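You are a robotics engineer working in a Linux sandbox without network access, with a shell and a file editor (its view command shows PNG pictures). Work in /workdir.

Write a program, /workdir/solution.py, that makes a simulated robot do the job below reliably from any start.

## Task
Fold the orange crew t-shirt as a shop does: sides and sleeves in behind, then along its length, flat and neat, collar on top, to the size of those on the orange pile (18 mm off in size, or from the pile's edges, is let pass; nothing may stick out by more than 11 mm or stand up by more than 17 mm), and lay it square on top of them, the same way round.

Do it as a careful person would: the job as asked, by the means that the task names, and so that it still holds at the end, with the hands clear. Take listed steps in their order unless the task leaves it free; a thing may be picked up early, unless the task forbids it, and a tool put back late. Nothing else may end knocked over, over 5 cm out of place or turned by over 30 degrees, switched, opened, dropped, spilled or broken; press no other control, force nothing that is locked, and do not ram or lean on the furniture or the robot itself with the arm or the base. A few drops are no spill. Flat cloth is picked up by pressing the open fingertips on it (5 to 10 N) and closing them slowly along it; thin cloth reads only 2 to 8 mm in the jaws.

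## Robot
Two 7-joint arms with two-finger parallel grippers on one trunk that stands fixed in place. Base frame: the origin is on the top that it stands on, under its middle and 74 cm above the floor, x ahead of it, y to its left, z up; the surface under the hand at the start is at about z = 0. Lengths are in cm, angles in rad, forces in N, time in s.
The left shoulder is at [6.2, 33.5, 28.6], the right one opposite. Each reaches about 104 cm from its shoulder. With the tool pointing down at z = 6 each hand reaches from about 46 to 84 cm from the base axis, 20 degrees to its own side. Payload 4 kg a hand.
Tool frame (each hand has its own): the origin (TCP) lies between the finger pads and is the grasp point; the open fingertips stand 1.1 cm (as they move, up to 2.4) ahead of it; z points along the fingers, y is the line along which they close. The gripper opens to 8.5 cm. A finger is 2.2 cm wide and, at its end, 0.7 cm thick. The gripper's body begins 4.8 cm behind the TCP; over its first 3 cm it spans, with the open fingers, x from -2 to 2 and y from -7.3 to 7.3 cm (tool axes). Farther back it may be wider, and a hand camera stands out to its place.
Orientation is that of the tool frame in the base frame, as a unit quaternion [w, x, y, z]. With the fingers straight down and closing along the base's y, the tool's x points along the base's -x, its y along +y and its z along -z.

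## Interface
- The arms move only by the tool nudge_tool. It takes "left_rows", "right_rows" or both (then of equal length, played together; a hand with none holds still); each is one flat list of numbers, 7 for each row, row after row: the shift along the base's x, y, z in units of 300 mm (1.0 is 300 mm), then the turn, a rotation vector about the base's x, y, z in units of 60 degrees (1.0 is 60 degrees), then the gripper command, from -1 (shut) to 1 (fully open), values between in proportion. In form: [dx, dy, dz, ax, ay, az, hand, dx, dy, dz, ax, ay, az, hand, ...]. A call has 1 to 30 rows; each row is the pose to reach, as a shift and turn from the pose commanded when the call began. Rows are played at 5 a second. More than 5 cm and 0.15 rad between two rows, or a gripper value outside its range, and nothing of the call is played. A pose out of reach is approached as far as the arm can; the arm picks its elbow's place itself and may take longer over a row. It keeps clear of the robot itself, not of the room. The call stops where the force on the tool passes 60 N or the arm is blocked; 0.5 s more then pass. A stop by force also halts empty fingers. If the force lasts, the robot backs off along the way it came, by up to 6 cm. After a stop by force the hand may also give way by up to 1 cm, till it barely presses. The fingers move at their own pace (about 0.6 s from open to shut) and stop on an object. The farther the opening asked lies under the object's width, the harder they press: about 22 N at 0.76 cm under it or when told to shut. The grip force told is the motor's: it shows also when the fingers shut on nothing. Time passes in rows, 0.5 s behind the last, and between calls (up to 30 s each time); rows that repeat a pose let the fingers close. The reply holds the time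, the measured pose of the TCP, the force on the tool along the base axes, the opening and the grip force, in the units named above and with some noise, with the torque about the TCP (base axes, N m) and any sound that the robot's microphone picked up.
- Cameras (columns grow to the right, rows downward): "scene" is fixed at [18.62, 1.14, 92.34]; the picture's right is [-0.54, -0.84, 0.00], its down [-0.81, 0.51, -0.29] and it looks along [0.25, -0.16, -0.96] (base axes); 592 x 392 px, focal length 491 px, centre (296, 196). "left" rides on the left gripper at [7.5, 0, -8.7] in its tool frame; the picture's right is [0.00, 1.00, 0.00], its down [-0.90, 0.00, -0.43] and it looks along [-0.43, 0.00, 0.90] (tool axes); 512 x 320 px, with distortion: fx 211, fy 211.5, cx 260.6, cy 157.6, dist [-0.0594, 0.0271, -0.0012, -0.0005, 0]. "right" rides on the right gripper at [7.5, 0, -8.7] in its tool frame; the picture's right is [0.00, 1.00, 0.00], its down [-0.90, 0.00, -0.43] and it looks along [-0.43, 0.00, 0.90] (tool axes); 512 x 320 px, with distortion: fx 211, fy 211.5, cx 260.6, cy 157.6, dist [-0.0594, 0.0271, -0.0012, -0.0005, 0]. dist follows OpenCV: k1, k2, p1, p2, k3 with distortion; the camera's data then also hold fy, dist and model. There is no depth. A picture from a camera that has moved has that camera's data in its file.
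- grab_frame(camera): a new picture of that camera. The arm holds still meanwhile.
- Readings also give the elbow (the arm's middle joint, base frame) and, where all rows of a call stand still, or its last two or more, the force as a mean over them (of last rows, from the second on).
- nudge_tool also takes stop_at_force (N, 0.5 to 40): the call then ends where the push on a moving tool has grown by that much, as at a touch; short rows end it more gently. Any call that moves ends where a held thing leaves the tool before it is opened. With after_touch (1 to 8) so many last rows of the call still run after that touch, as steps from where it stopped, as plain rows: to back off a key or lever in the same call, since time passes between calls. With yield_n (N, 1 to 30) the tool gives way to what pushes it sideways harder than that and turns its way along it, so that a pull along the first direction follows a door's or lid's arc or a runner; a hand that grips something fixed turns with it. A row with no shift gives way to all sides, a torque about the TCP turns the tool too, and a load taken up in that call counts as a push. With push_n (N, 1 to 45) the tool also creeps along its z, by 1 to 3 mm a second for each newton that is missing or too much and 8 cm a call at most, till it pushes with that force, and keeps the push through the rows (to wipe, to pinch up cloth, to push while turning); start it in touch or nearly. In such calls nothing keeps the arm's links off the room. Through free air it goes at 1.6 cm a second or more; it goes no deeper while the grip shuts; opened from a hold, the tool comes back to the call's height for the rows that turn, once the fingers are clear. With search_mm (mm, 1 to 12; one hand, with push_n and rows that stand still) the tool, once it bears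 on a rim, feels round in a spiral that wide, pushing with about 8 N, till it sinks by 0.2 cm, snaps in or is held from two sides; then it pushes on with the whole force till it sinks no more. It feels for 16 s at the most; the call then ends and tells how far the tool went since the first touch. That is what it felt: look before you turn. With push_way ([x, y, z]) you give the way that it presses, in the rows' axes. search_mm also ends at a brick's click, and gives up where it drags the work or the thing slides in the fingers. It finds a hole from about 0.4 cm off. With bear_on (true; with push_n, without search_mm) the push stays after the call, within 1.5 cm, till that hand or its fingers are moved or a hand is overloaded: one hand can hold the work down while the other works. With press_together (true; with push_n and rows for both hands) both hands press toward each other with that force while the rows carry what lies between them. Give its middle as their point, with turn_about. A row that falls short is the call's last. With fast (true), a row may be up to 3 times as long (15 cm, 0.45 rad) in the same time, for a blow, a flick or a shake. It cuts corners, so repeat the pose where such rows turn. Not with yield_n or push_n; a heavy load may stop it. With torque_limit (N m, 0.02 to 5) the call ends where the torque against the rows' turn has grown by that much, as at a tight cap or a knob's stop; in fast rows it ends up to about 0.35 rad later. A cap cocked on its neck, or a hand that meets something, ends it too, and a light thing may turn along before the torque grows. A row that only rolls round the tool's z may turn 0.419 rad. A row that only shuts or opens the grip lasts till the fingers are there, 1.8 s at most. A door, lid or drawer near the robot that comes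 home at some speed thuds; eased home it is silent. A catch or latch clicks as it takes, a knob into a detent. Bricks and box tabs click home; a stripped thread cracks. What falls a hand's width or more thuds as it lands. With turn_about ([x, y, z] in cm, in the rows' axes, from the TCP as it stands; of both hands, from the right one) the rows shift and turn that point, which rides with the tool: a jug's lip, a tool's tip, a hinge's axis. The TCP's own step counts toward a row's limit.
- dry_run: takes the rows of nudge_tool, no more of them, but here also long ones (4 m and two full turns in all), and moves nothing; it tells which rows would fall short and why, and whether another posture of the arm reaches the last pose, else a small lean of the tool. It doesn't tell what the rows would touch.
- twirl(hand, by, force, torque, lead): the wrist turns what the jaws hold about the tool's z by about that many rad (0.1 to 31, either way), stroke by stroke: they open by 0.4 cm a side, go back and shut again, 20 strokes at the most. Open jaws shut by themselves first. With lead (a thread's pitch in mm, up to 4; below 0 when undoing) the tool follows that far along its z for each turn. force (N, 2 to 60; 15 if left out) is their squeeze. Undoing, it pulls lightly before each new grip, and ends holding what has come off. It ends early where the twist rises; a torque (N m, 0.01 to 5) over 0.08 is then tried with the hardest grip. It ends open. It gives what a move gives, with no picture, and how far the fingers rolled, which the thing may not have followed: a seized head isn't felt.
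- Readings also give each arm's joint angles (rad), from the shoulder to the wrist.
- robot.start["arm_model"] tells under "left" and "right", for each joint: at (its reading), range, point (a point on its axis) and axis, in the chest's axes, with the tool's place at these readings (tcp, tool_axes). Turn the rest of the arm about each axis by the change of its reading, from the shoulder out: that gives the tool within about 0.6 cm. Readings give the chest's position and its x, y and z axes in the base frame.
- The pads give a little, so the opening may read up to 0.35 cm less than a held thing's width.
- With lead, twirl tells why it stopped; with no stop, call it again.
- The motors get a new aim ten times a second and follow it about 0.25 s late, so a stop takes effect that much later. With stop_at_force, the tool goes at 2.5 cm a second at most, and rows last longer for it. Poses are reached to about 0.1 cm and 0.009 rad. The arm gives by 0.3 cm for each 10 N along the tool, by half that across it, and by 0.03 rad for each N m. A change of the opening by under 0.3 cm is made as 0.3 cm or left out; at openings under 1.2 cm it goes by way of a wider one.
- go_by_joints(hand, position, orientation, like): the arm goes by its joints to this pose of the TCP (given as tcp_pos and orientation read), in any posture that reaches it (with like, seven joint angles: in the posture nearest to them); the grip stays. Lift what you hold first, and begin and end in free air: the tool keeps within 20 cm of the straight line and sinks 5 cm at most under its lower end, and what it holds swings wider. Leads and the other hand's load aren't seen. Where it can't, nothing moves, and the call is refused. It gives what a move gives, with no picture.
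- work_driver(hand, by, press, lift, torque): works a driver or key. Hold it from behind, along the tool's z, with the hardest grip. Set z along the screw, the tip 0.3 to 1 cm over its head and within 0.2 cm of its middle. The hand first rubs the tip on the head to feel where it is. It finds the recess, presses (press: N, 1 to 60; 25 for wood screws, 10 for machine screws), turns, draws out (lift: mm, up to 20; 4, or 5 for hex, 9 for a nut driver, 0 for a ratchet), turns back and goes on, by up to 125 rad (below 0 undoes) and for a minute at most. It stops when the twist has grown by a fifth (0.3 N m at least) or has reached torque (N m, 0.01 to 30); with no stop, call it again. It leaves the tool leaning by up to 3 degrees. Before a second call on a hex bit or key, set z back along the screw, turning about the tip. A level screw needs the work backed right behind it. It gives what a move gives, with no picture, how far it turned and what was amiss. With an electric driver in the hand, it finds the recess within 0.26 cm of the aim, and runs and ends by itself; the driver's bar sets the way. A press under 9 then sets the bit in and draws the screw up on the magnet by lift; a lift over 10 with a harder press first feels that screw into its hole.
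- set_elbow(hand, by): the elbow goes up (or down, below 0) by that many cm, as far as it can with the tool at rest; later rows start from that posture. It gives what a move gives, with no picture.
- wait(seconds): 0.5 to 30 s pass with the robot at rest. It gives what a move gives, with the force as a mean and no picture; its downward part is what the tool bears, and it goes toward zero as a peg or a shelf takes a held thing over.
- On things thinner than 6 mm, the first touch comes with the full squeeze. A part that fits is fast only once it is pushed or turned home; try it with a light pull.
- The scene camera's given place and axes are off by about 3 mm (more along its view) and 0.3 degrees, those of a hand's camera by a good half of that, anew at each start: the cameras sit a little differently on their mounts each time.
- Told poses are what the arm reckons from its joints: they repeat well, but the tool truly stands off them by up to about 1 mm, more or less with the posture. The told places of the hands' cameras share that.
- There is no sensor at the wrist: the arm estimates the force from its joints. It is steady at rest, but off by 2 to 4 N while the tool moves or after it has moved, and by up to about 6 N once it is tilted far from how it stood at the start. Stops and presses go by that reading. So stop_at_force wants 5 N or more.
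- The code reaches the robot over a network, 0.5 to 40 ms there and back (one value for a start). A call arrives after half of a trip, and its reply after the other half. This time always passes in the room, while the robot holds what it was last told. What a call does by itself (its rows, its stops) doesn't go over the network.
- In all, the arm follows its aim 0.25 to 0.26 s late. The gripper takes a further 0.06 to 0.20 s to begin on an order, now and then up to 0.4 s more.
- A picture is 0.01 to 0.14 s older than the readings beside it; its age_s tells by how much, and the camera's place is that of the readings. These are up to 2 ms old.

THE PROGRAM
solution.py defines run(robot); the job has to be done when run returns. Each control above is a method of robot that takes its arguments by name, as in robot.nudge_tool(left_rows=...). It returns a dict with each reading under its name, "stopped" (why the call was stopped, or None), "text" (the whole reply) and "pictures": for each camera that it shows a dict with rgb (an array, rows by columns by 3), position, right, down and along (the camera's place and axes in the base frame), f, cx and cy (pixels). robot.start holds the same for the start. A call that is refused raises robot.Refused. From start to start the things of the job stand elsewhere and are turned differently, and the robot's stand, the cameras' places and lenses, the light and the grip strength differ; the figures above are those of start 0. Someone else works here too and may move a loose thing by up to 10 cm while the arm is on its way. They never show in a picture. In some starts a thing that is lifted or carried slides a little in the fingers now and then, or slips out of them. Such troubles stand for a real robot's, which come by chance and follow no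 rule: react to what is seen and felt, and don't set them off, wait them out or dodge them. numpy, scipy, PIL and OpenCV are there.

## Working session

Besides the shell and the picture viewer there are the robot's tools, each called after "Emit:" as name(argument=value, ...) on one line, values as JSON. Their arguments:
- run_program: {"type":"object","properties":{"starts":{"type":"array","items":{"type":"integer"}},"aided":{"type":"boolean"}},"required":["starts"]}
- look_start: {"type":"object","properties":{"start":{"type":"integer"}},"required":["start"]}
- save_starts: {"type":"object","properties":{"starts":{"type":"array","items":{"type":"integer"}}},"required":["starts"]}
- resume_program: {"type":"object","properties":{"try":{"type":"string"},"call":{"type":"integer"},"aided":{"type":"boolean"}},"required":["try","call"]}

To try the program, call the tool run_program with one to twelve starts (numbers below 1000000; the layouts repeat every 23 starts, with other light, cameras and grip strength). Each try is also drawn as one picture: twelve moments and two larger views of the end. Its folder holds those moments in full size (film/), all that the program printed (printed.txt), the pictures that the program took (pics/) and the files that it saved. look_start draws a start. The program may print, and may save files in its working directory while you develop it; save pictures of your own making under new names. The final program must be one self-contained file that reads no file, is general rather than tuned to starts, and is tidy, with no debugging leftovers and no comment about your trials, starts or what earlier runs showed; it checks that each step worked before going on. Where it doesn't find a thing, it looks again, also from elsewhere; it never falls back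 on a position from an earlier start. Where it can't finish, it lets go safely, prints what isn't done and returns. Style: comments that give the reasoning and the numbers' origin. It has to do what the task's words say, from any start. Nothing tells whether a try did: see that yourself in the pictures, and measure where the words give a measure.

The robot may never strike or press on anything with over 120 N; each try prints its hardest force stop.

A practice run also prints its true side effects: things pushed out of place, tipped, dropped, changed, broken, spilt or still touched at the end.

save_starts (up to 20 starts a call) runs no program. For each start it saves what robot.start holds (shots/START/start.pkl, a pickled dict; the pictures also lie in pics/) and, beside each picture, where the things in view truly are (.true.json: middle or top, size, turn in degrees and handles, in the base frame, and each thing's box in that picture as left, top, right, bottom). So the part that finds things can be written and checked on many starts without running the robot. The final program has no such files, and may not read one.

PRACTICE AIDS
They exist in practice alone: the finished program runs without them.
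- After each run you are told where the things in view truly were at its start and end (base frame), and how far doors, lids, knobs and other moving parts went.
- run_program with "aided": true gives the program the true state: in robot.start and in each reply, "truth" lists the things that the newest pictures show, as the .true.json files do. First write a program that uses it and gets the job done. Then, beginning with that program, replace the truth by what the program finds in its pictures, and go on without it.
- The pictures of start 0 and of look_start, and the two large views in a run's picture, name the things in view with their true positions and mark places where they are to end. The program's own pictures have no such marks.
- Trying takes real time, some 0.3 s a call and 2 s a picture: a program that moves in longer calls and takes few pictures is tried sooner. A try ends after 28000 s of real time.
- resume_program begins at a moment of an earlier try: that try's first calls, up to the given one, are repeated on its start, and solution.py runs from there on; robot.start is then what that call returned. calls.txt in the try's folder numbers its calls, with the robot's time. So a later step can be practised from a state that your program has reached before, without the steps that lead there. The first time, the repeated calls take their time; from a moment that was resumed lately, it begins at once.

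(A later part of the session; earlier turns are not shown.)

```bash
cd /workdir; cat src/c_see.py src/d_bench.py
```

```text
# -------------------------------------------------------------------- seeing

CELL = 0.25                         # cm for each cell of a top view

# The log of red over green does not change with shade. Over the bare top's, the
# cloth's is higher by 0.43 and the floor's by up to 0.18; the print's is lower.
# With that, the log of green over blue rises 0.6 times as much for cloth and floor
# alike; the white print's falls short of this by 0.18, a blurred edge's by 0.07.
CLOTH_RED, YELLOW_FOR_RED, PRINT_PALE = 0.43, 0.6, 0.18

# Where a hand's own open fingers show in its camera (pixels), with a margin.
OWN_FINGERS = np.array([(0, 262), (45, 243), (118, 228), (160, 182), (196, 182), (198, 228),
                        (180, 290), (342, 290), (324, 228), (326, 182), (362, 182), (404, 228),
                        (477, 243), (512, 256), (512, 320), (0, 320)])


class Picture:
    """A camera's picture, with the parts that show the robot masked out."""

    def __init__(self, data, camera, spheres):
        self.data, self.camera, self.rgb = data, camera, data["rgb"]
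        self.eye = np.array(data["position"], float)
        logs = np.log(cv2.GaussianBlur(self.rgb.astype(np.float32), (0, 0), 0.7) + 4)
        self.redness = logs[..., 0] - logs[..., 1]
        self.yellowness = logs[..., 1] - logs[..., 2]
        self.clear = np.ones(self.redness.shape, np.uint8)
        if camera in HANDS:
            cv2.fillPoly(self.clear, [OWN_FINGERS], 0)
        ball = unit([v for v in itertools.product((-1, 0, 1), repeat=3) if any(v)])
        for hand, centres in spheres.items():
            count = len(ARM_RADII) if hand == camera else len(RADII)
            for i in range(count):
                pair = [i, max(i - 1, 0)] if i < len(ARM_RADII) else [i]
                self.clear[self.covered(np.concatenate([centres[k] + ball * (RADII[k] + 1.2) for k in pair]))] = 0

    def covered(self, points):
        """The pixels that the hull of some points covers."""
        u, v = self.project(points)
        pixels, mask = np.c_[u, v][u > -9000], np.zeros(self.clear.shape, np.uint8)
        if len(pixels) > 2:
            cv2.fillConvexPoly(mask, cv2.convexHull(np.round(pixels).astype(np.int32)), 1)
        return mask > 0

    def project(self, points):
        """Pixel columns and rows of points; far outside for those not in front."""
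        c = self.data
        d = np.asarray(points, float) - self.eye
        depth = d @ np.array(c["along"])
        x, y = (d @ np.array(c[axis]) / np.maximum(depth, 1e-3) for axis in ("right", "down"))
        r2 = x * x + y * y
        bad = (depth < 1.0) | (r2 > 4.0)
        k1, k2, p1, p2, k3 = c.get("dist", [0.0] * 5)
        r2 = np.minimum(r2, 4.0)
        k = 1 + r2 * (k1 + r2 * (k2 + r2 * k3))
        u = c["f"] * (x * k + 2 * p1 * x * y + p2 * (r2 + 2 * x * x)) + c["cx"]
        v = c.get("fy", c["f"]) * (y * k + p1 * (r2 + 2 * y * y) + 2 * p2 * x * y) + c["cy"]
        return np.where(bad, -1e4, u).astype(np.float32), np.where(bad, -1e4, v).astype(np.float32)

    def sample(self, points, *layers):
        """Whether a 2-D array of points is seen, and the layers' values there."""
        u, v = self.project(points)
        rows, columns = self.clear.shape
        seen = (u > 1) & (u < columns - 2) & (v > 1) & (v < rows - 2)
        seen &= cv2.remap(self.clear, u, v, cv2.INTER_NEAREST) > 0
        return (seen, *(cv2.remap(layer, u, v, cv2.INTER_LINEAR) for layer in layers))

    def coarseness(self, points):
        """How many cm of a level plane go on one pixel at these points."""
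        d = points - self.eye
        return np.abs(d @ np.array(self.data["along"])) ** 1.5 / np.sqrt(np.abs(d[..., 2])) / self.data["f"]


class Grid:
    """Cells on a level plane: rows go along x, columns along y."""

    def __init__(self, low, high, cell=CELL):
        self.low, self.cell = np.array(low, float), cell
        self.xy = np.stack(np.meshgrid(*(np.arange(a, b, cell) for a, b in zip(low, high)),
                                       indexing="ij"), -1)
        self.shape = self.xy.shape[:2]

    def points(self, z):
        return np.concatenate([self.xy, np.full((*self.shape, 1), z)], -1)

    def read(self, layer, xy, order=1):
        index = (np.asarray(xy) - self.low) / self.cell
        return ndimage.map_coordinates(layer, np.moveaxis(index.reshape(-1, 2), -1, 0), np.float32,
                                       order=order, mode="nearest").reshape(index.shape[:-1])

    def depth(self, mask):
        """Signed distance to a mask's rim in cm, positive inside."""
        inside, outside = (cv2.distanceTransform(m.astype(np.uint8), cv2.DIST_L2, 5) for m in (mask, ~mask))
        return np.clip(np.where(mask, inside - 0.5, 0.5 - outside) * self.cell, -200, 200)

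    def blur(self, layer, cm):
        return cv2.GaussianBlur(layer, (0, 0), cm / self.cell)

    def disc(self, radius):
        n = 2 * int(round(radius / self.cell)) + 1
        return cv2.getStructuringElement(cv2.MORPH_ELLIPSE, (n, n))

    def morph(self, mask, operation, radius):
        return cv2.morphologyEx(mask.astype(np.uint8), operation, self.disc(radius)) > 0

    def piece(self, mask, xy):
        """The connected part of a mask that lies nearest to a point."""
        labels = ndimage.label(mask)[0]
        return labels == labels.flat[np.where(mask, norm(self.xy - xy), np.inf).argmin()]

    def outline(self, mask):
        contours = cv2.findContours(mask.astype(np.uint8), cv2.RETR_EXTERNAL, cv2.CHAIN_APPROX_NONE)[0]
        return max(contours, key=len)[:, 0, ::-1] * self.cell + self.low


class TopView:
    """Pictures laid together on a level plane: which cells are known, which show
    cloth, and how much print. `ignore` gives the corners of a thing to leave out."""

    def __init__(self, pictures, bench, centre, half, z, ignore=None, cell=CELL):
        self.pictures, self.z = pictures, z
        self.grid = grid = Grid(centre - half, centre + half, cell)
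        points = grid.points(z)
        layers = []
        for pic in pictures:
            seen, red, yellow, rgb = pic.sample(points, pic.redness, pic.yellowness, pic.rgb)
            if ignore is not None:
                seen &= pic.sample(points, pic.covered(ignore).astype(np.float32))[1] < 0.5
            red, yellow = (layer - wood for layer, wood in zip((red, yellow), bench.wood_colour(pic)))
            red = np.where(rgb[..., 0] > 240, np.maximum(red, yellow / YELLOW_FOR_RED), red)    # red is overexposed
            pale = (YELLOW_FOR_RED * red - yellow) * (rgb[..., 1] > 0.7 * np.median(pic.rgb[..., 1]))
            # A slanting view is as bad as a coarse one: it shifts whatever stands up.
            slant = norm(points[..., :2] - pic.eye[:2]) / (pic.eye[2] - z)
            unsure = 0.0 if pic.camera in HANDS else 0.15       # the scene camera is the worse mounted
            layers.append((red, pale, np.where(seen, pic.coarseness(points) + 0.25 * slant + unsure, np.inf)))
        reds, pales, coarse = (np.array(layer) for layer in zip(*layers))
        best = coarse.min(0)
        self.known = np.isfinite(best)
        # Cloth is where all good views show it; that drops the sides of raised folds.
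        self.red = np.where(self.known, np.where(coarse <= 1.25 * best, reds, np.inf).min(0), 0.0)
        self.on_top = bench.depth(grid.xy) > 0
        orange = grid.morph(self.red > CLOTH_RED * np.where(self.on_top, 0.5, 0.7), cv2.MORPH_OPEN, 0.5)
        # The print makes pale holes and notches in the orange.
        red, pale = (np.take_along_axis(layer, coarse.argmin(0)[None], 0)[0] for layer in (reds, pales))
        pale = grid.morph(self.known & (pale > 0.65 * PRINT_PALE), cv2.MORPH_OPEN, 0.5) & (grid.depth(orange) > -5)
        printed = ndimage.binary_propagation(pale & grid.morph(orange, cv2.MORPH_CLOSE, 3.0), mask=pale)
        self.cloth = ndimage.binary_fill_holes(grid.morph(orange | printed, cv2.MORPH_CLOSE, 1.0)) & self.known
        inner = grid.morph(self.cloth, cv2.MORPH_ERODE, 1.0) & (grid.depth(printed) > -4)
        self.print = np.clip((0.7 - red / CLOTH_RED) / 0.5, 0, 1) * (inner | printed)


class Relief:
    """A height map of a folded shirt in its slab's frame, from close pictures: for each cell,
    the height at which they agree best on the knit's mottle round it."""

    def __init__(self, pictures, bench, slab):
        self.pictures, self.slab = pictures, slab
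        self.greys = [np.log(pic.rgb.astype(np.float32).sum(-1) + 10) for pic in pictures]
        # The told poses are a millimetre off; the grain of the top round the shirt tells how.
        grid, shifts = Grid((-25, -25), (25, 25), 0.15), np.zeros((len(pictures), 2))
        marks = self.mottle(grid, 0.0, shifts, slab.box(2.5))[0] * (bench.room(slab.world(grid.xy)) > 1)
        for k in range(len(pictures)):
            match = cv2.matchTemplate(marks[k], marks[1][6:-6, 6:-6], cv2.TM_CCORR)
            match = ndimage.zoom(match, 121 / 13)
            shifts[k] = (np.array(np.unravel_index(match.argmax(), match.shape)) / 10 - 6) * grid.cell
        self.grid = grid = Grid(-slab.size / 2 - 3, slab.size / 2 + 3, 0.15)
        heights, scores = np.arange(0.0, slab.top + 4, 0.1), []
        for z in heights:
            marks, count = self.mottle(grid, z, shifts - shifts.mean(0))
            pairs = marks.sum(0) ** 2 - (marks ** 2).sum(0)
            scores.append(grid.blur(pairs, 0.6) / (grid.blur(count * (count - 1), 0.6) + 0.5))
        self.agreement = np.max(scores, 0)
        self.height = ndimage.median_filter(heights[np.argmax(scores, 0)] * (self.agreement > 0.25), 7)

    def mottle(self, grid, z, shifts, ignore=None):
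        """Each picture's fine pattern at a height, of unit strength, and how many show a cell."""
        marks, count = [], np.float32(0)
        for pic, grey, shift in zip(self.pictures, self.greys, shifts):
            points = np.concatenate([self.slab.world(grid.xy + shift), np.full((*grid.shape, 1), z)], -1)
            seen, grey = pic.sample(points, grey)
            if ignore is not None:
                seen &= pic.sample(points, pic.covered(ignore).astype(np.float32))[1] < 0.5
            seen = grid.morph(seen, cv2.MORPH_ERODE, 0.6)
            fine = grid.blur(grey, 0.1) - grid.blur(grey, 0.4)
            marks.append(seen * fine / np.sqrt(grid.blur(fine ** 2, 0.4) + 1e-6))
            count = count + seen
        return np.array(marks), count

    def humps(self, over):
        """The places and heights of what stands up over a height, the highest first."""
        uv, found = self.grid.xy.reshape(-1, 2), []
        height = self.height.ravel() * (np.abs(uv) < self.slab.size / 2).all(1)
        while height.max() > over:
            found.append((uv[height.argmax()], height.max()))
            height = height * (norm(uv - found[-1][0]) > 4)
        return found

    def edges(self, over):
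        """How far what is higher than `over` reaches toward the fold and toward either side."""
        grid = self.grid
        body = grid.morph(grid.morph(self.height > over, cv2.MORPH_CLOSE, 0.6), cv2.MORPH_OPEN, 1.5)
        u, v = np.moveaxis(grid.xy * grid.piece(body, (0, 0))[..., None], -1, 0)
        middle = np.abs(grid.xy) < 8
        return np.array([np.percentile(reach, 80) for reach in (
            u.max(0)[middle[0, :, 1]], v.max(1)[middle[:, 0, 0]], (-v).max(1)[middle[:, 0, 0]])])


def view_ways(arm, target, height, long_way=None):
    """Ways (as in Rig.trial) for the hand's camera to have the target in the middle
    of the picture's clear upper part (15 degrees over its axis), from as nearly
    straight above as may be and with `long_way` across the picture."""
    out = arm.outward(target)
    ups = heading(bearing(out) + np.array([0, 30, -30, 60, -60]))
    if long_way is not None:
        ups = heading(bearing(long_way) + np.array([90, -90, 70, -70, 110, -110]))
    ways = []
    for up, back, aside in itertools.product(ups, (0, 8, -8, 16, -16, 26, 38), (0, 10, -10, 20, -20)):
        eye = at(target - out * back + left_of(out) * aside, height)
        sight = unit(at(target) - eye)
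        right = unit(np.cross(sight, at(up)))
        z = spin(right, CAMERA_PITCH - 15) @ sight
        r = np.column_stack([np.cross(right, z), right, z])
        skew = 0 if long_way is None else abs(up @ long_way)
        ways.append(((back ** 2 + aside ** 2) / 800 + 0.5 * skew, [(eye - r @ CAMERA_PLACE, r)], None))
    return ways


# ----------------------------------------------------------------- the bench

class Slab(Frame):
    """A folded shirt: its middle, the direction from its collar to its fold, its
    length and width, and the height of its top."""

    def __init__(self, centre, along, size, top):
        super().__init__(centre, along, left_of(along))
        self.centre, self.along, self.size, self.top = self.origin, self.first, np.array(size), top

    def distance(self, xy):
        """How far points lie outside the rectangle; negative inside."""
        d = np.abs(self.local(xy)) - self.size / 2
        return norm(np.maximum(d, 0)) + np.minimum(d.max(-1), 0)

    def corners(self, margin=0.0):
        return self.world(np.array([(1, 1), (1, -1), (-1, -1), (-1, 1)]) * (self.size / 2 + margin))

    def box(self, margin):
        return np.array([at(xy, z) for xy in self.corners(margin) for z in (0.0, self.top)])


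class Bench:
    """What is known of the top that the robot stands on: its front edge, the walls
    round it, what stands on it, and the pile."""

    def __init__(self, rig):
        self.rig, self.pile = rig, None
        self.grid = Grid((-50, -100), (120, 130), 1.0)
        self.bare = np.zeros(self.grid.shape, bool)
        self.seen = np.zeros(self.grid.shape, bool)
        self.steps = []
        self.columns = np.array([arm.shoulder[:2] for arm in rig.arms.values()])
        self.start_spheres = np.concatenate([rig.spheres(h)[0] for h in HANDS])
        self.colours = {}

    def depth(self, xy):
        """Distance in from the front edge."""
        return self.offset - xy @ self.normal

    def wood_colour(self, pic):
        """The bare top's redness and yellowness in a picture; where too little of it
        shows, those last seen by that camera."""
        seen, red, yellow = pic.sample(self.grid.points(0), pic.redness, pic.yellowness)
        seen &= (self.depth(self.grid.xy) > 2) & (self.depth(self.grid.xy) < 65)
        if pic.camera in self.colours:
            known = self.colours[pic.camera]
            seen &= (np.abs(red - known[0]) < 0.15) & (yellow > known[1] - 0.15)
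        else:       # only before the robot is it sure to be the top, not a wall
            seen &= np.abs(self.grid.xy @ self.along) < np.abs(self.columns @ self.along).max() + 13
        if seen.sum() > 150:
            self.colours[pic.camera] = np.median(red[seen]), np.median(yellow[seen])
        return self.colours.get(pic.camera, (0.22, 0.34))      # the usual figures for this wood

    def find_edge(self, pictures):
        """The front edge is the longest straight line with the redder floor beyond it."""
        grid = Grid((-20, -90), (110, 110), 0.5)
        for pic in pictures:
            seen, red = pic.sample(grid.points(0), pic.redness)
            plain = ndimage.binary_erosion(seen & (np.abs(red - np.median(red[seen])) < 0.3), iterations=4)
            slope = np.stack([ndimage.gaussian_filter(red, 1.5, order=o) for o in ((1, 0), (0, 1))], -1) / grid.cell
            steep = plain & (norm(slope) > 0.02)
            self.steps.append(np.c_[grid.xy[steep], slope[steep]])
        steps = np.concatenate(self.steps)
        xy, slope, lines = steps[:, :2], steps[:, 2:], []
        for normal in heading(np.arange(-85, 85, 0.5)):
            votes = np.clip(slope @ normal, -0.08, 0.08) * (np.abs(unit(slope) @ normal) > 0.9)
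            bins = np.arange(0, 90, 0.25) + (self.columns @ normal).max()
            tally = ndimage.gaussian_filter1d(np.histogram(xy @ normal, bins, weights=votes)[0], 2)
            lines.append((tally.max(), bins[tally.argmax()] + 0.125, normal))
        _, self.offset, self.normal = max(lines, key=lambda line: line[0])
        self.along = left_of(self.normal)

    def learn(self, pictures):
        """Add pictures to the map of the top."""
        grid = self.grid
        on_top = self.depth(grid.xy) > 0
        for pic in pictures:
            seen, red, yellow = pic.sample(grid.points(0), pic.redness, pic.yellowness)
            red, yellow = (layer - wood for layer, wood in zip((red, yellow), self.wood_colour(pic)))
            # Walls and things are greyer or bluer than wood; cloth lies on wood.
            cloth = ndimage.binary_fill_holes(grid.morph(seen & (red > 0.1), cv2.MORPH_CLOSE, 2))
            bare = seen & on_top & (((np.abs(red) < 0.1) & (yellow > -0.09)) | cloth)
            self.bare |= grid.morph(bare, cv2.MORPH_OPEN, 2)
            self.seen |= seen & on_top
        # A wall is taken to stand just behind the farthest bare top seen that way, or
        # behind the arms as they stood at first, and 13 cm or more from a shoulder.
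        self.rig.walls = []
        labels = ndimage.label(self.bare)[0]        # a patch apart is something on a wall
        top = grid.xy[labels == np.bincount(labels[self.bare]).argmax()]
        taken = grid.morph(self.seen & ~grid.morph(self.bare, cv2.MORPH_CLOSE, 2), cv2.MORPH_OPEN, 2)
        for normal in (-self.normal, self.along, -self.along):
            offset = max(np.sort(top @ normal)[-40] - 1, (self.columns @ normal).max() + 13,
                         (self.start_spheres[:, :2] @ normal + np.tile(RADII, 2)).max() + 2)
            self.rig.walls.append((normal, offset))
            taken |= grid.xy @ normal > offset
        for foot in (*self.columns, (0.0, 0.0)):
            taken |= norm(grid.xy - foot) < 6.0
        self.clearance = grid.depth(~taken)

    def clear(self, xy):
        """Distance from whatever stands on the top, the pile apart."""
        return self.grid.read(self.clearance, xy)

    def room(self, xy):
        """Distance from anything that is not bare top."""
        room = np.minimum(self.depth(xy), self.clear(xy))
        return room if self.pile is None else np.minimum(room, self.pile.distance(xy))

    def fence(self, xy):
        """Distance from the line of the columns and the mast. Cloth that is taken across
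        that line catches on them."""
        column, half = self.columns.max(0), np.abs(xy)[..., 1:] * [0, 1] + xy[..., :1] * [1, 0]
        return norm(half - column * np.clip(half @ column / (column @ column), 0, 1)[..., None]) - 6.0

    def cramp(self, xy):
        """A price for cloth that lies on points (the last axis but one). Lying partly
        on the pile or hanging over the edge is less bad than meeting a column; with
        a quarter over the edge it may slide to the floor."""
        over, clear = np.clip(-self.depth(xy) / 3, 0, 1).mean(-1), np.minimum(self.clear(xy), self.fence(xy))
        return (short(clear, 1.0).max(-1) / 5 + 3 * (clear < 0).mean(-1)
                + 2 * over + (over / 0.15) ** 4 + 6 * np.clip(1 - self.pile.distance(xy) / 2, 0, 1).mean(-1))


# A shirt of the pile as it shows from above, in its own axes: its size, and the
# print's bar and emblem as (from, to, half width).
SLAB_SIZE = np.array([23.6, 21.0])
SLAB_PRINT = ((7.0, 9.3, 6.0, 1.0), (-1.2, 6.1, 3.7, 0.45))


def print_pattern(uv):
    """How much print a folded shirt shows at points of its own."""
    return sum(share * np.clip(np.minimum(np.minimum(uv[..., 0] - a, b - uv[..., 0]),
                                          half - np.abs(uv[..., 1])) + 0.5, 0, 1)
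               for a, b, half, share in SLAB_PRINT)


def find_print(view, where):
    """The frame (as a Slab's) in which the print's pattern best matches the print that
    shows within a mask, and their correlation."""
    grid, uv = view.grid, Grid((-4, -9), (12, 9), 0.5).xy.reshape(-1, 2)
    shown, pattern = ndimage.gaussian_filter(view.print * where, 0.5 / grid.cell), print_pattern(uv)
    middle = np.average(grid.xy.reshape(-1, 2), 0, shown.ravel() + 1e-9)
    weight = np.average(uv, 0, pattern)

    def frame(pose):
        return facing(middle + pose[:2] - turned(weight, pose[2]), pose[2])

    def mismatch(pose):
        values = grid.read(shown, frame(pose).world(uv))
        return -unit(values - values.mean()) @ unit(pattern - pattern.mean())

    first = min((np.array([0.0, 0.0, turn]) for turn in range(0, 360, 10)), key=mismatch)
    best = optimize.minimize(mismatch, first, method="Nelder-Mead", options={
        "initial_simplex": first + np.diag([1, 1, 5, 0])[:, :3], "xatol": 0.02})
    return frame(best.x), -best.fun


def find_slab(view, near=None, within=np.inf):
    """The place in a view that looks most like a folded shirt, and how much so
    (1 at best): cloth within the rectangle, none round it, the print in its place."""
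    grid, step = view.grid, int(round(1.0 / view.grid.cell))
    cloth, printed = (cv2.blur(layer.astype(np.float32), (step, step))[::step, ::step]
                      for layer in (view.known * (2.0 * view.cloth - 1), view.print))
    xy = grid.xy[::step, ::step]
    kernel = Grid((-20, -20), (21, 21), 1.0).xy
    allowed = np.ones(cloth.shape, bool) if near is None else norm(xy - near) < within
    best = (-np.inf, None)
    for along in heading(np.arange(0, 360, 6)):
        slab = Slab((0, 0), along, SLAB_SIZE, view.z)
        d, pattern = slab.distance(kernel), print_pattern(slab.local(kernel))
        inside, ring = d < -0.5, (d > 0.5) & (d < 3)
        shape = 0.3 * inside / inside.sum() - 0.2 * ring / ring.sum()
        pattern = (pattern - pattern[inside].mean()) * inside
        score = sum(cv2.filter2D(layer, -1, weights.astype(np.float32), borderType=cv2.BORDER_CONSTANT)
                    for layer, weights in ((cloth, shape), (printed, 0.5 * pattern / (pattern ** 2).sum())))
        k = np.unravel_index(np.where(allowed, score, -np.inf).argmax(), score.shape)
        if score[k] > best[0]:
            best = (score[k], Slab(xy[k], along, SLAB_SIZE, view.z))
    return best[1], best[0]


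def fit_slab(view, slab):
    """Fit the rectangle to the cloth's outline: its sides give the direction, and
    the outer tenth of the outline on each side gives that side's place."""
    body = view.grid.morph(view.cloth | (slab.distance(view.grid.xy) < -2.5), cv2.MORPH_OPEN, 0.5)
    rim = view.grid.outline(view.grid.piece(body, slab.centre))
    rim = rim[(np.abs(slab.distance(rim)) < 3.5) & (view.grid.read(view.grid.depth(view.known), rim) > 1)]
    for _ in range(3):
        uv = slab.local(rim)
        slopes, bounds = [], np.zeros((2, 2))
        for axis, sign in itertools.product((0, 1), (-1, 1)):
            side = uv[(sign * uv[:, axis] > slab.size[axis] / 2 - 3.5)
                      & (np.abs(uv[:, 1 - axis]) < slab.size[1 - axis] / 2 - 3)]
            if len(side) < 6 / view.grid.cell:
                bounds[axis, (sign + 1) // 2] = np.nan
                continue
            bounds[axis, (sign + 1) // 2] = sign * (np.percentile(sign * side[:, axis], 90) + view.grid.cell / 2)
            if (axis, sign) != (0, -1):             # the collar's end is not straight
                slopes.append(np.polyfit(side[:, 1 - axis], side[:, axis], 1)[0] * (1 if axis else -1))
        for axis in (0, 1):                         # a hidden side is taken from its opposite
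            low, high = bounds[axis]
            if np.isnan(low) or np.isnan(high):
                middle = np.nan_to_num(np.fmax(low + slab.size[axis] / 2, high - slab.size[axis] / 2))
                bounds[axis] = middle + slab.size[axis] * np.array([-0.5, 0.5])
        along = turned(slab.along, np.degrees(np.mean(slopes)) if slopes else 0.0)
        slab = Slab(slab.world(bounds.mean(1)), along, bounds[:, 1] - bounds[:, 0], slab.top)
    return slab


def print_height(pictures, slab):
    """The height at which two pictures from different places agree on the print."""
    uv = Grid((-3, -8), (11, 8)).xy
    heights, agreement = np.arange(1.0, 12.0, 0.2), []
    for z in heights:
        points = np.concatenate([slab.world(uv), np.full((*uv.shape[:2], 1), z)], -1)
        (seen_a, a), (seen_b, b) = (pic.sample(points, pic.redness) for pic in pictures)
        both = seen_a & seen_b
        agreement.append(np.corrcoef(a[both], b[both])[0, 1] if both.mean() > 0.5 else -1)
    return heights[np.argmax(agreement)], max(agreement)
```

```bash
cd /workdir; cat src/e_shirt.py; sed -n 1,230p src/f_hands.py
```

```text
# ----------------------------------------------------------------- the shirt

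# The shirt as measured lying flat: u runs from the hem to the collar, v across.
HEM, ARMPIT, TIP, SEAM, NECK = np.array([(0, 17.7), (31, 17.25), (38.4, 26.5), (43.3, 14.5), (47.7, 5.6)])
HALF_OUTLINE = np.array([HEM, ARMPIT, (30.8, 21.1), TIP, SEAM, NECK, (46.8, 2.5)])
OUTLINE = np.concatenate([HALF_OUTLINE, HALF_OUTLINE[::-1] * [1, -1]])
MIRROR = np.array([1.0, -1.0])
SLEEVE_TOP = np.array([42.0, 17.7])         # on its upper edge, in line with the shirt's side
DIAGONAL = norm(TIP - HEM * MIRROR)
LENGTH = NECK[0]
SLAB_MIDDLE = 36.4              # where the pile's shirts have their middle, going by the print
HALF_WIDTH = 9.8                # with both sides folded in; the last fold spreads it to the pile's
STRIP = np.array([(0, 1), (LENGTH, 1), (LENGTH, -1), (0, -1)]) * [1, HALF_WIDTH]


def along_rim(polygon, step=1.0):
    """Points at even steps round a polygon."""
    closed = np.concatenate([polygon, polygon[:1]])
    way = np.r_[0, np.cumsum(norm(np.diff(closed, axis=0)))]
    return np.column_stack([np.interp(np.arange(0, way[-1], step), way, c) for c in closed.T])


def inside(polygon, points):
    """Signed distance of points to a polygon's rim, positive inside."""
    contour = polygon.astype(np.float32)
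    return np.array([cv2.pointPolygonTest(contour, (float(x), float(y)), True)
                     for x, y in points.reshape(-1, 2)]).reshape(points.shape[:-1])


def spread_over(polygon, step=6.0):
    """Points evenly over a polygon, with its corners."""
    points = Grid(polygon.min(0) + 1, polygon.max(0), step).xy.reshape(-1, 2)
    return np.concatenate([points[inside(polygon, points) > 0], polygon])


def shirt_in(frames, first, second):
    """The shirt's own frame, where it trails behind two held points of its +v side."""
    t = unit(first - second)
    own = Frame((first + second) / 2, t, -left_of(t))
    return Frame(frames.world(own.local(np.zeros(2))), *(frames.way(np.array([own.first[k], own.second[k]])) for k in (0, 1)))


class Cloth:
    """The shirt in a view: its cells and its rim. For each point of the rim: whether it
    is a true edge on the bare top, and the way that points out of the cloth."""
    STEP = 0.5                  # between the rim's points

    def __init__(self, view, bench):
        self.view, grid = view, view.grid
        cloth = view.cloth & (bench.depth(grid.xy) > -4)
        by_pile = bench.pile.distance(grid.xy)
        # Cloth on both sides of the pile may be one piece that lies across it.
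        labels, count = ndimage.label(cloth | (~view.known & (by_pile < 5)))
        areas = np.bincount(labels[cloth], minlength=count + 1) * grid.cell ** 2
        self.area = areas.max()
        if self.area < 100:             # even a tight heap covers twice that
            raise Trouble("the shirt is not in sight")
        self.mask = cloth & (labels == areas.argmax())
        self.mask &= grid.morph(grid.morph(self.mask, cv2.MORPH_OPEN, 1.0), cv2.MORPH_DILATE, 4.0)
        self.cells = grid.xy[self.mask]
        self.centre = self.cells.mean(0)
        self.depth = grid.depth(self.mask)
        self.sure = view.known & (bench.depth(grid.xy) > 0.5)
        self.sure[[0, -1]] = self.sure[:, [0, -1]] = False
        self.rim = rim = along_rim(ndimage.gaussian_filter1d(grid.outline(self.mask), 1.5, 0, mode="wrap"), self.STEP)
        self.true_edge = grid.read(grid.depth(self.sure), rim) > 0.7
        self.unseen = (~self.true_edge & (bench.depth(rim) > 2) & (bench.pile.distance(rim) > 5)).sum() * self.STEP
        # Within 4 cm of an edge point: where the cloth's weight lies, and its share,
        # which is a half on a straight edge and a quarter at a square corner.
        disc = grid.disc(4.0).astype(np.float32)
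        self.share, *middle = (grid.read(cv2.filter2D((self.mask * layer).astype(np.float32), -1, disc / disc.sum()), rim)
                               for layer in (1.0, grid.xy[..., 0], grid.xy[..., 1]))
        self.out = unit(rim - np.column_stack(middle) / self.share[:, None])
        self.corners = np.flatnonzero((self.share == ndimage.minimum_filter1d(self.share, 11, mode="wrap"))
                                      & (self.share < 0.44))
        self.print_area = (view.print * self.mask).sum() * grid.cell ** 2
        # A whole print lying flat covers 60 cm2 and correlates with its pattern by 0.9.
        self.print_frame, match = find_print(view, self.mask)
        for picture in view.pictures if self.print_area > 42 and match < 0.88 else ():
            # Where it lies high, it shows double at the seam of two pictures.
            alone = TopView([picture], bench, self.print_frame.origin, 20, 1.5, bench.pile.box(1.5))
            found = find_print(alone, grid.read(self.depth, alone.grid.xy) > 0)
            self.print_frame, match = max((self.print_frame, match), found, key=lambda pair: pair[1])
        self.shirt = None
        if self.print_area > 42 and match > 0.85:
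            self.shirt = facing(self.print_frame.world((SLAB_MIDDLE, 0)), bearing(-self.print_frame.first))

    def nearest(self, xy):
        """The rim's point that lies nearest to a place, corners preferred."""
        return (norm(self.rim - xy) + 15 * self.share).argmin()

    def gap(self, xy, hidden=1.5):
        """How far points (the last axis but one) lie off the cloth's edge, on average;
        those that do not show count as `hidden`."""
        grid = self.view.grid
        return np.where(grid.read(self.sure.astype(np.float32), xy) > 0.5, np.abs(grid.read(self.depth, xy)), hidden).mean(-1)

    def flanks(self):
        """Stretches of the rim that look like the shirt's side: from the hem's corner by the
        armpit's notch to the sleeve's tip, and on along the shoulder. They come as their
        unlikeness and the two points of the rim by which to lift them. Held by the sleeve's
        very tip the chest may pleat, so a point 9.5 cm beyond it is better; but only where
        the shoulder lies open, or that edge is a fold of several layers."""
        rim, share, count, found = self.rim, self.share, len(self.rim), []
        hollow = dot(np.roll(rim, 6, 0) + np.roll(rim, -6, 0) - 2 * rim, self.out)
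        notches = np.flatnonzero((hollow == ndimage.maximum_filter1d(hollow, 15, mode="wrap")) & (hollow > 1.2))
        for armpit, way in itertools.product(notches, (1, -1)):
            options = []
            for hem, tip in itertools.permutations(self.corners, 2):
                side, sleeve = (way * steps % count * self.STEP for steps in (armpit - hem, tip - armpit))
                if not (18 < side < 38 and 7 < sleeve < 20):
                    continue
                first = unit(rim[armpit] - rim[hem])
                frame = Frame((0, 0), first, left_of(first) * np.sign(left_of(first) @ self.out[armpit]))
                frame.origin = rim[armpit] - frame.way(ARMPIT)
                beyond, neck = ((tip + way * int(far / self.STEP)) % count for far in (9.5, 22))
                shorter = frame.local(rim[hem])[0]      # pleats shorten the side; nothing lengthens it
                off = [shorter / (5 if shorter > 0 else 2), (side - ARMPIT[0] + shorter) / 2,
                       norm(frame.local(rim[tip]) - TIP) / 4, norm(frame.local(rim[beyond]) - SLEEVE_TOP) / 4,
                       *short(0.27, share[[hem, tip]]) / 0.08]
                options.append((norm(np.array(off)), tip, beyond, neck, hem))
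            for unlike, tip, beyond, neck, hem in sorted(options)[:1]:
                shoulder_open = norm(rim[neck] - rim[armpit]) > 18
                found += [(unlike, (beyond, hem)), (unlike + 0.6, (tip, hem))] if shoulder_open else [(unlike, (tip, hem))]
        return found

    def corner_pairs(self):
        """The like for any two corners that are about as far apart as a side's ends."""
        pairs = [(norm(self.rim[a] - self.rim[b]), [a, b]) for a, b in itertools.combinations(self.corners, 2)]
        return [(abs(apart - norm(TIP - HEM)) / 8 + 6 * short(0.2, self.share[ends]).sum(), tuple(ends))
                for apart, ends in pairs if 30 < apart < 43]

    def fit_corner(self, shirt):
        """Fit the flat shirt's hem and side to the cloth round their corner, from a frame
        on. Returns the new frame and the gap that is left within 10 cm of the corner."""
        grid, rim = self.view.grid, along_rim(OUTLINE)
        away = norm(rim - HEM)
        weights, sure = np.exp(-(away / 14) ** 2), self.sure.astype(np.float32)

        def misfit(change):
            xy = shirt.moved(HEM, change[:2], change[2]).world(rim)
            return weights * grid.read(self.depth, xy) * grid.read(sure, xy)

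        def slopes(change):     # over steps that are longer than a cell's grain
            return np.column_stack([(misfit(change + step) - misfit(change - step)) / 0.4 for step in 0.2 * np.eye(3)])

        first = np.r_[self.rim[self.nearest(shirt.world(HEM))] - shirt.world(HEM), 0.0]
        change = optimize.least_squares(misfit, first, slopes, loss="cauchy", f_scale=0.6, x_scale=[1, 1, 2]).x
        fitted = shirt.moved(HEM, change[:2], change[2])
        return fitted, self.gap(fitted.world(rim[away < 11])) + short(6.0, norm(change[:2])) + short(20.0, abs(change[2]))

    def fit_shoulder(self, shirt):
        """The like for the shoulder and the collar, which lie within 3 cm of where the print says."""
        rim = along_rim(OUTLINE, 0.5)
        rim = rim[(rim[:, 0] > 40) & (rim[:, 1] > -NECK[1]) & (rim[:, 1] < SEAM[1])]
        u, v, turn = (a.ravel() for a in np.meshgrid(np.arange(-3, 1.7, 0.2), np.arange(-3, 3.1, 0.25), np.arange(-12, 13, 4)))
        frames = shirt.moved((LENGTH, 0), shirt.way(np.c_[u, v]), turn)
        gaps = self.gap(frames.world(rim), 0.4)
        best = (gaps + 0.08 * ((v / 3) ** 2 + (turn / 12) ** 2)).argmin()
        return frames[best], 1.5 * gaps[best]       # a small gap here already puts the collar off the middle

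    def sides(self, frame, places):
        """Where the cloth begins and ends along the frame's second axis, at places on its first."""
        u, v = frame.local(self.cells).T
        rows = [v[np.abs(u - place) < 0.5] for place in places]
        return np.array([(row.min(), row.max()) if len(row) else (0.0, 0.0) for row in rows])

    def strip(self):
        """The frame of a shirt with its sides folded in, its length and its sides."""
        _, size, degrees = cv2.minAreaRect(self.rim.astype(np.float32))
        first = heading(degrees + 90 * (size[1] > size[0]))
        first *= np.sign((self.print_frame.origin - self.centre) @ first) or 1
        frame = Frame(self.centre, first, left_of(first))
        for _ in range(2):
            hem, neck = np.percentile(frame.local(self.cells)[:, 0], [0.3, 99.9])
            places = hem + np.arange(2.0, 39.0)
            slope, offset = np.polyfit(places - hem, self.sides(frame, places).mean(1), 1)
            first = unit(frame.way((1, slope)))
            frame = Frame(frame.world((hem, offset)), first, left_of(first))
        return frame, neck - hem, self.sides(frame, np.arange(2.0, 43.0))


# ------------------------------------------------------------ handling cloth

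HOVER = 9.0                     # fingertips over the cloth before a pinch


class Hold:
    """A pinch at a point of the cloth's edge, `out` pointing off the cloth.

    Without `across`, one fingertip is set down `bite` inside the edge and stays
    there, while the other sweeps the edge up against it. With it, both are set
    down `bite` inside and close along that direction, raising a small ridge.
    `swings` are turns of the closing line that do as well, `splays` leans that keep
    two hands apart, `support` the height of what the cloth lies on."""

    def __init__(self, point, out, bite=3.0, opening=5.0, across=None, swings=(0,), splays=((0, 0),), support=0.0):
        self.point, self.out, self.across = np.array(point), unit(out), across
        self.bite, self.opening, self.swings, self.splays, self.support = bite, opening, swings, np.array(splays, float), support

    def closing(self, swing):
        return turned(self.out if self.across is None else self.across, swing)

    def spots(self, swing):
        """The middle between the fingertips when they touch down, and when shut."""
        if self.across is not None:
            return (self.point - self.out * self.bite,) * 2
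        shut = self.point - self.closing(swing) * (self.bite - 0.2)
        return shut + self.closing(swing) * (self.opening / 2 - 0.2), shut

    def fingers(self, swing):
        """Where the two fingertips touch down."""
        return self.spots(swing)[0] + np.outer((1, -1), self.closing(swing)) * (self.opening / 2 + 0.4)

    def placed(self, frame):
        """This hold, given in a frame, as it is on the top."""
        return Hold(frame.world(self.point), frame.way(self.out), self.bite, self.opening,
                    None if self.across is None else frame.way(self.across),
                    [swing * frame.handedness() for swing in self.swings], frame.way(self.splays), self.support)


def turn_price(degrees):
    """For turning the line between two hands that hold the shirt."""
    return (degrees / 100) ** 4


def drawn_out(hang, draw):
    """The stops (as in Lay) that draw out a shirt which hangs down by `hang`. Its far end is
    set down early and dragged, which uncurls it. The hands sink no faster than they go on;
    what a short draw leaves is let down in a fold at the end."""
    begin, top = draw - 3, 0.83 * hang
    low = max(top - begin, 4.5)
    return [(draw, hang + 4, 0), *((begin * (1 - f), top + (low - top) * f, 24 * f) for f in (0.0, 0.5, 1.0)), (0.0, 3.3, 30)]


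def doubled_under(hang, draw):
    """The stops that lay only the nearest `draw` cm flat; the rest goes under it."""
    return [(draw - 15, hang + 4, 0), (draw, draw, 0), (draw - 4, draw - 2, 0), (0.4 * draw, 0.5 * draw, 14), (0.0, 3.3, 28)]


class Lay:
    """A kind of lay, and its price at every place on the bench.

    In a lay the shirt is lifted by one hold, or two that are `span` apart when taut,
    until it hangs free; then it is drawn down onto the top so that it trails out flat
    behind the hands. It ends in a frame: the origin between the hands, the first axis
    toward the first hold, the second along the cloth.

    `paths` are (stops, price), the stops being (place on the second axis, height,
    degrees by which the fingers trail). judge(frames, stops) prices how the shirt would
    lie. `slant` is the share of their height by which the first hand goes higher, the
    second lower."""
    TURNS = np.arange(0, 360, 10)

    def __init__(self, rig, bench, span, paths, judge, slant=0.0):
        self.span, self.slant, self.paths = span, slant, [stops for stops, _ in paths]
        self.offsets = np.array([span / 2, -span / 2] if span else [0.0])
        xy = bench.grid.xy[::2, ::2].reshape(-1, 2)
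        reach = np.sort([rig.reach(h, xy) for h in HANDS], 0)[len(self.offsets) - 1]
        xy = xy[(xy[:, 0] > 0) & (reach < 2) & (bench.room(xy) > 1)]
        place, turn, side = (v.ravel() for v in np.meshgrid(range(len(xy)), self.TURNS, (1, -1) if span else (1,)))
        frames = Frame(xy[place], heading(turn), left_of(heading(turn)) * side[:, None])
        frames = frames[(bench.room(self.hands_at(frames, 0.0)) > 1).all(1)]
        parts = []
        for k, (stops, extra) in enumerate(paths):
            price = extra + self.hazard(bench, frames, stops)
            some = np.argsort(price)[:12000]
            parts.append((some, np.full(len(some), k), price[some] + judge(frames[some], stops)))
        some, self.path, self.own = (np.concatenate(v) for v in zip(*parts))
        self.frames = frames[some]
        self.prices = {hands: self.own + np.concatenate([self.effort(rig, frames[part[0]], hands, stops)
                                                         for part, stops in zip(parts, self.paths)])
                       for hands in itertools.permutations(HANDS, len(self.offsets))}
        least = np.full((2, len(self.TURNS)), 9.0)
        np.minimum.at(least, self.index(self.frames), np.min(list(self.prices.values()), 0))
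        self.least = (least[:, None] + turn_price(wrap(self.TURNS[:, None] - self.TURNS))).min(2) - least.min()

    def index(self, frames):
        return (frames.handedness() < 0).astype(int), np.round(bearing(frames.first) / 10).astype(int) % len(self.TURNS)

    def onward(self, frames):
        """What this kind of lay costs more than at best, for holds that lie along the
        first axis of the frames and are to end in a frame of the same handedness."""
        return self.least[self.index(frames)]

    def blame(self, frame, by=1.0):
        """Raise the price round a frame in which the lay has failed."""
        near = (norm(self.frames.origin - frame.origin) < 10) & (dot(self.frames.second, frame.second) > 0.9)
        self.prices = {hands: price + by * near for hands, price in self.prices.items()}

    def hands_at(self, frames, place):
        return frames.world(np.c_[self.offsets, place + 0 * self.offsets])

    def hazard(self, bench, frames, stops):
        """A price for what the hanging cloth would brush, and for holding it out over the
        floor, where it would be lost if it slipped; a single hand must not do that."""
        places = [place for place, _, _ in stops]
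        swept = frames.world(list(itertools.product(np.linspace(-0.5, 0.5, 5 if self.span else 2) * max(self.span, 10),
                                                    np.linspace(min(places), max(places), 6))))
        depth = bench.depth(self.hands_at(frames, places[0])).mean(1)
        return ((short(np.minimum(bench.fence(swept), bench.clear(swept)).min(1), 6.0) / 5) ** 2
                + 2 * (bench.pile.distance(swept) < 0).mean(1)
                + (short(bench.pile.distance(self.hands_at(frames, 0.0)).min(1), 7.0) / 5) ** 2
                + (short(depth, 0.0) / 20 if self.span else short(depth, 12.0) / 8) ** 2)

    def effort(self, rig, frames, hands, stops):
        """A rough price for the arms."""
        price = 0.0
        for (place, z, trail), weight in ((stops[0], 0.5), (stops[2], 0.5), (stops[-1], 1.0)):
            xy = self.hands_at(frames, place)
            for k, h in enumerate(hands):
                if z < 5 and self.span:
                    price = price + rig.reach(h, xy[:, k], -frames.second, 3.0, -trail)
                else:
                    price = price + weight * rig.reach(h, xy[:, k], None, z - 3, limit=min(36 + z, 72))
            if self.span:
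                price = price + weight * rig.tangle({h: xy[:, k] for k, h in enumerate(hands)})
        return price


class Hands:
    """Looking at cloth, pinching it, and laying it down."""

    def __init__(self, robot):
        self.rig = Rig(robot)
        self.bench = Bench(self.rig)

    # Looking

    def pictures_of(self, centre, long_way, height=58.0, apart=12.0):
        """Pictures of a place from both hands, side by side over it; from one, where
        there is no room for both."""
        rig = self.rig
        left = long_way * np.sign(long_way[1] + 1e-6) * apart
        plan = rig.rehearse({h: view_ways(rig.arms[h], centre + side * left, height, long_way)
                             for h, side in zip(HANDS, (1, -1))}, breadth=90)
        if plan is None:
            return [self.picture_of(centre, height, long_way)]
        rig.begin(plan)
        pictures = [rig.picture(h) for h in HANDS]
        self.bench.learn(pictures)
        return pictures

    def picture_of(self, centre, height, long_way=None, offset=None):
        """One hand's picture of a place, from straight above it or `offset` aside."""
        rig = self.rig

        def ways(i):
            found = view_ways(rig.arms[HANDS[i]], centre, height, long_way)
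            if offset is not None:
                found = [(norm((p + r @ CAMERA_PLACE)[:2] - centre - offset) / 15, [(p, r)], None)
                         for _, [(p, r)], _ in found]
            return {HANDS[i]: found}

        i, plan = rig.choose([0.2 * rig.reach(h, centre) for h in HANDS], ways)
        rig.begin(plan)
        picture = rig.picture(HANDS[i])
        self.bench.learn([picture])
        return picture

    # Pinching

    def pinch_ways(self, hand, hold):
        """The ways (as in Rig.trial) in which a hand can take a hold. The tool leans
        only about its closing line, so that both fingertips touch."""
        arm, ways = self.rig.arms[hand], []
        for swing, splay, flip in itertools.product(hold.swings, hold.splays, (1, -1)):
            closing, (spot, _) = hold.closing(swing), hold.spots(swing)
            if hold.support == 0 and self.bench.room(hold.fingers(swing)).min() < 0.7:
                continue
            side = left_of(closing)
            lean = arm.easy_lean(at(spot, hold.support + 2), side * (splay @ side), side, 36 - norm(splay) / 2)
            r = tool_down(closing * flip, lean)
            p = tips_at(at(spot, hold.support), r, hold.opening)
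            ways.append(((abs(swing) + norm(lean)) / 150, [(p + UP * HOVER, r), (p, r)], (swing, flip, tuple(splay))))
        return ways

    def carry_pose(self, hand, p, closing, wish=(0.0, 0.0), way=None, limit=60):
        """The tool at p, leaning as little off `wish` as the arm's reach allows, and high
        enough for the fingers to open without meeting the top."""
        arm = self.rig.arms[hand]
        lean = arm.easy_lean(p, np.array(wish)) if way is None else arm.easy_lean(
            p, arm.easy_lean(p, np.array(wish), way, limit), None, 24)
        r = tool_down(closing, lean)
        return at(p, max(p[2], tips_at(UP * 0.4, r, 4.0)[2])), r

    def carry_ways(self, hand, hold, stops, way=None, pinches=None):
        """The ways to take a hold and carry it through stops: (place, turn, lean)."""
        return [(price, poses + [self.carry_pose(hand, p, turned(hold.closing(swing) * flip, turn),
                                                 turned(splay, turn) + lean, way) for p, turn, lean in stops],
                 (swing, flip, splay)) for price, poses, (swing, flip, splay) in pinches or self.pinch_ways(hand, hold)]

    def check_edge(self, hand, hold, leeway):
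        """See from close above that the edge is still where it was, and aim at it anew."""
        picture = self.rig.picture(hand)
        steps = np.arange(-4.5, 4.6, 0.15)
        xy = hold.point + steps[:, None, None] * hold.out + np.linspace(-0.6, 0.6, 5)[:, None] * left_of(hold.out)
        seen, red = picture.sample(np.concatenate([xy, np.full((*xy.shape[:2], 1), 0.6)], -1), picture.redness)
        seen = (seen & (self.bench.pile.distance(xy) > 1.5)).all(1)
        if seen[np.abs(steps) < 1.5].all():
            cloth = np.median(red, 1) - self.bench.wood_colour(picture)[0] > CLOTH_RED / 2
            edges = steps[:-1][cloth[:-1] & ~cloth[1:] & seen[:-1] & seen[1:]] + 0.075
            if len(edges) == 0 or np.abs(edges).min() > leeway:
                raise Trouble("the cloth is no longer where it was seen")
            hold.point = hold.point + hold.out * edges[np.abs(edges).argmin()]

    def pinch(self, plan, leeway=3.0):
        """Take a plan's holds; those on an edge may have moved by `leeway`."""
        rig, holds = self.rig, plan.holds
        rig.begin(plan)
```

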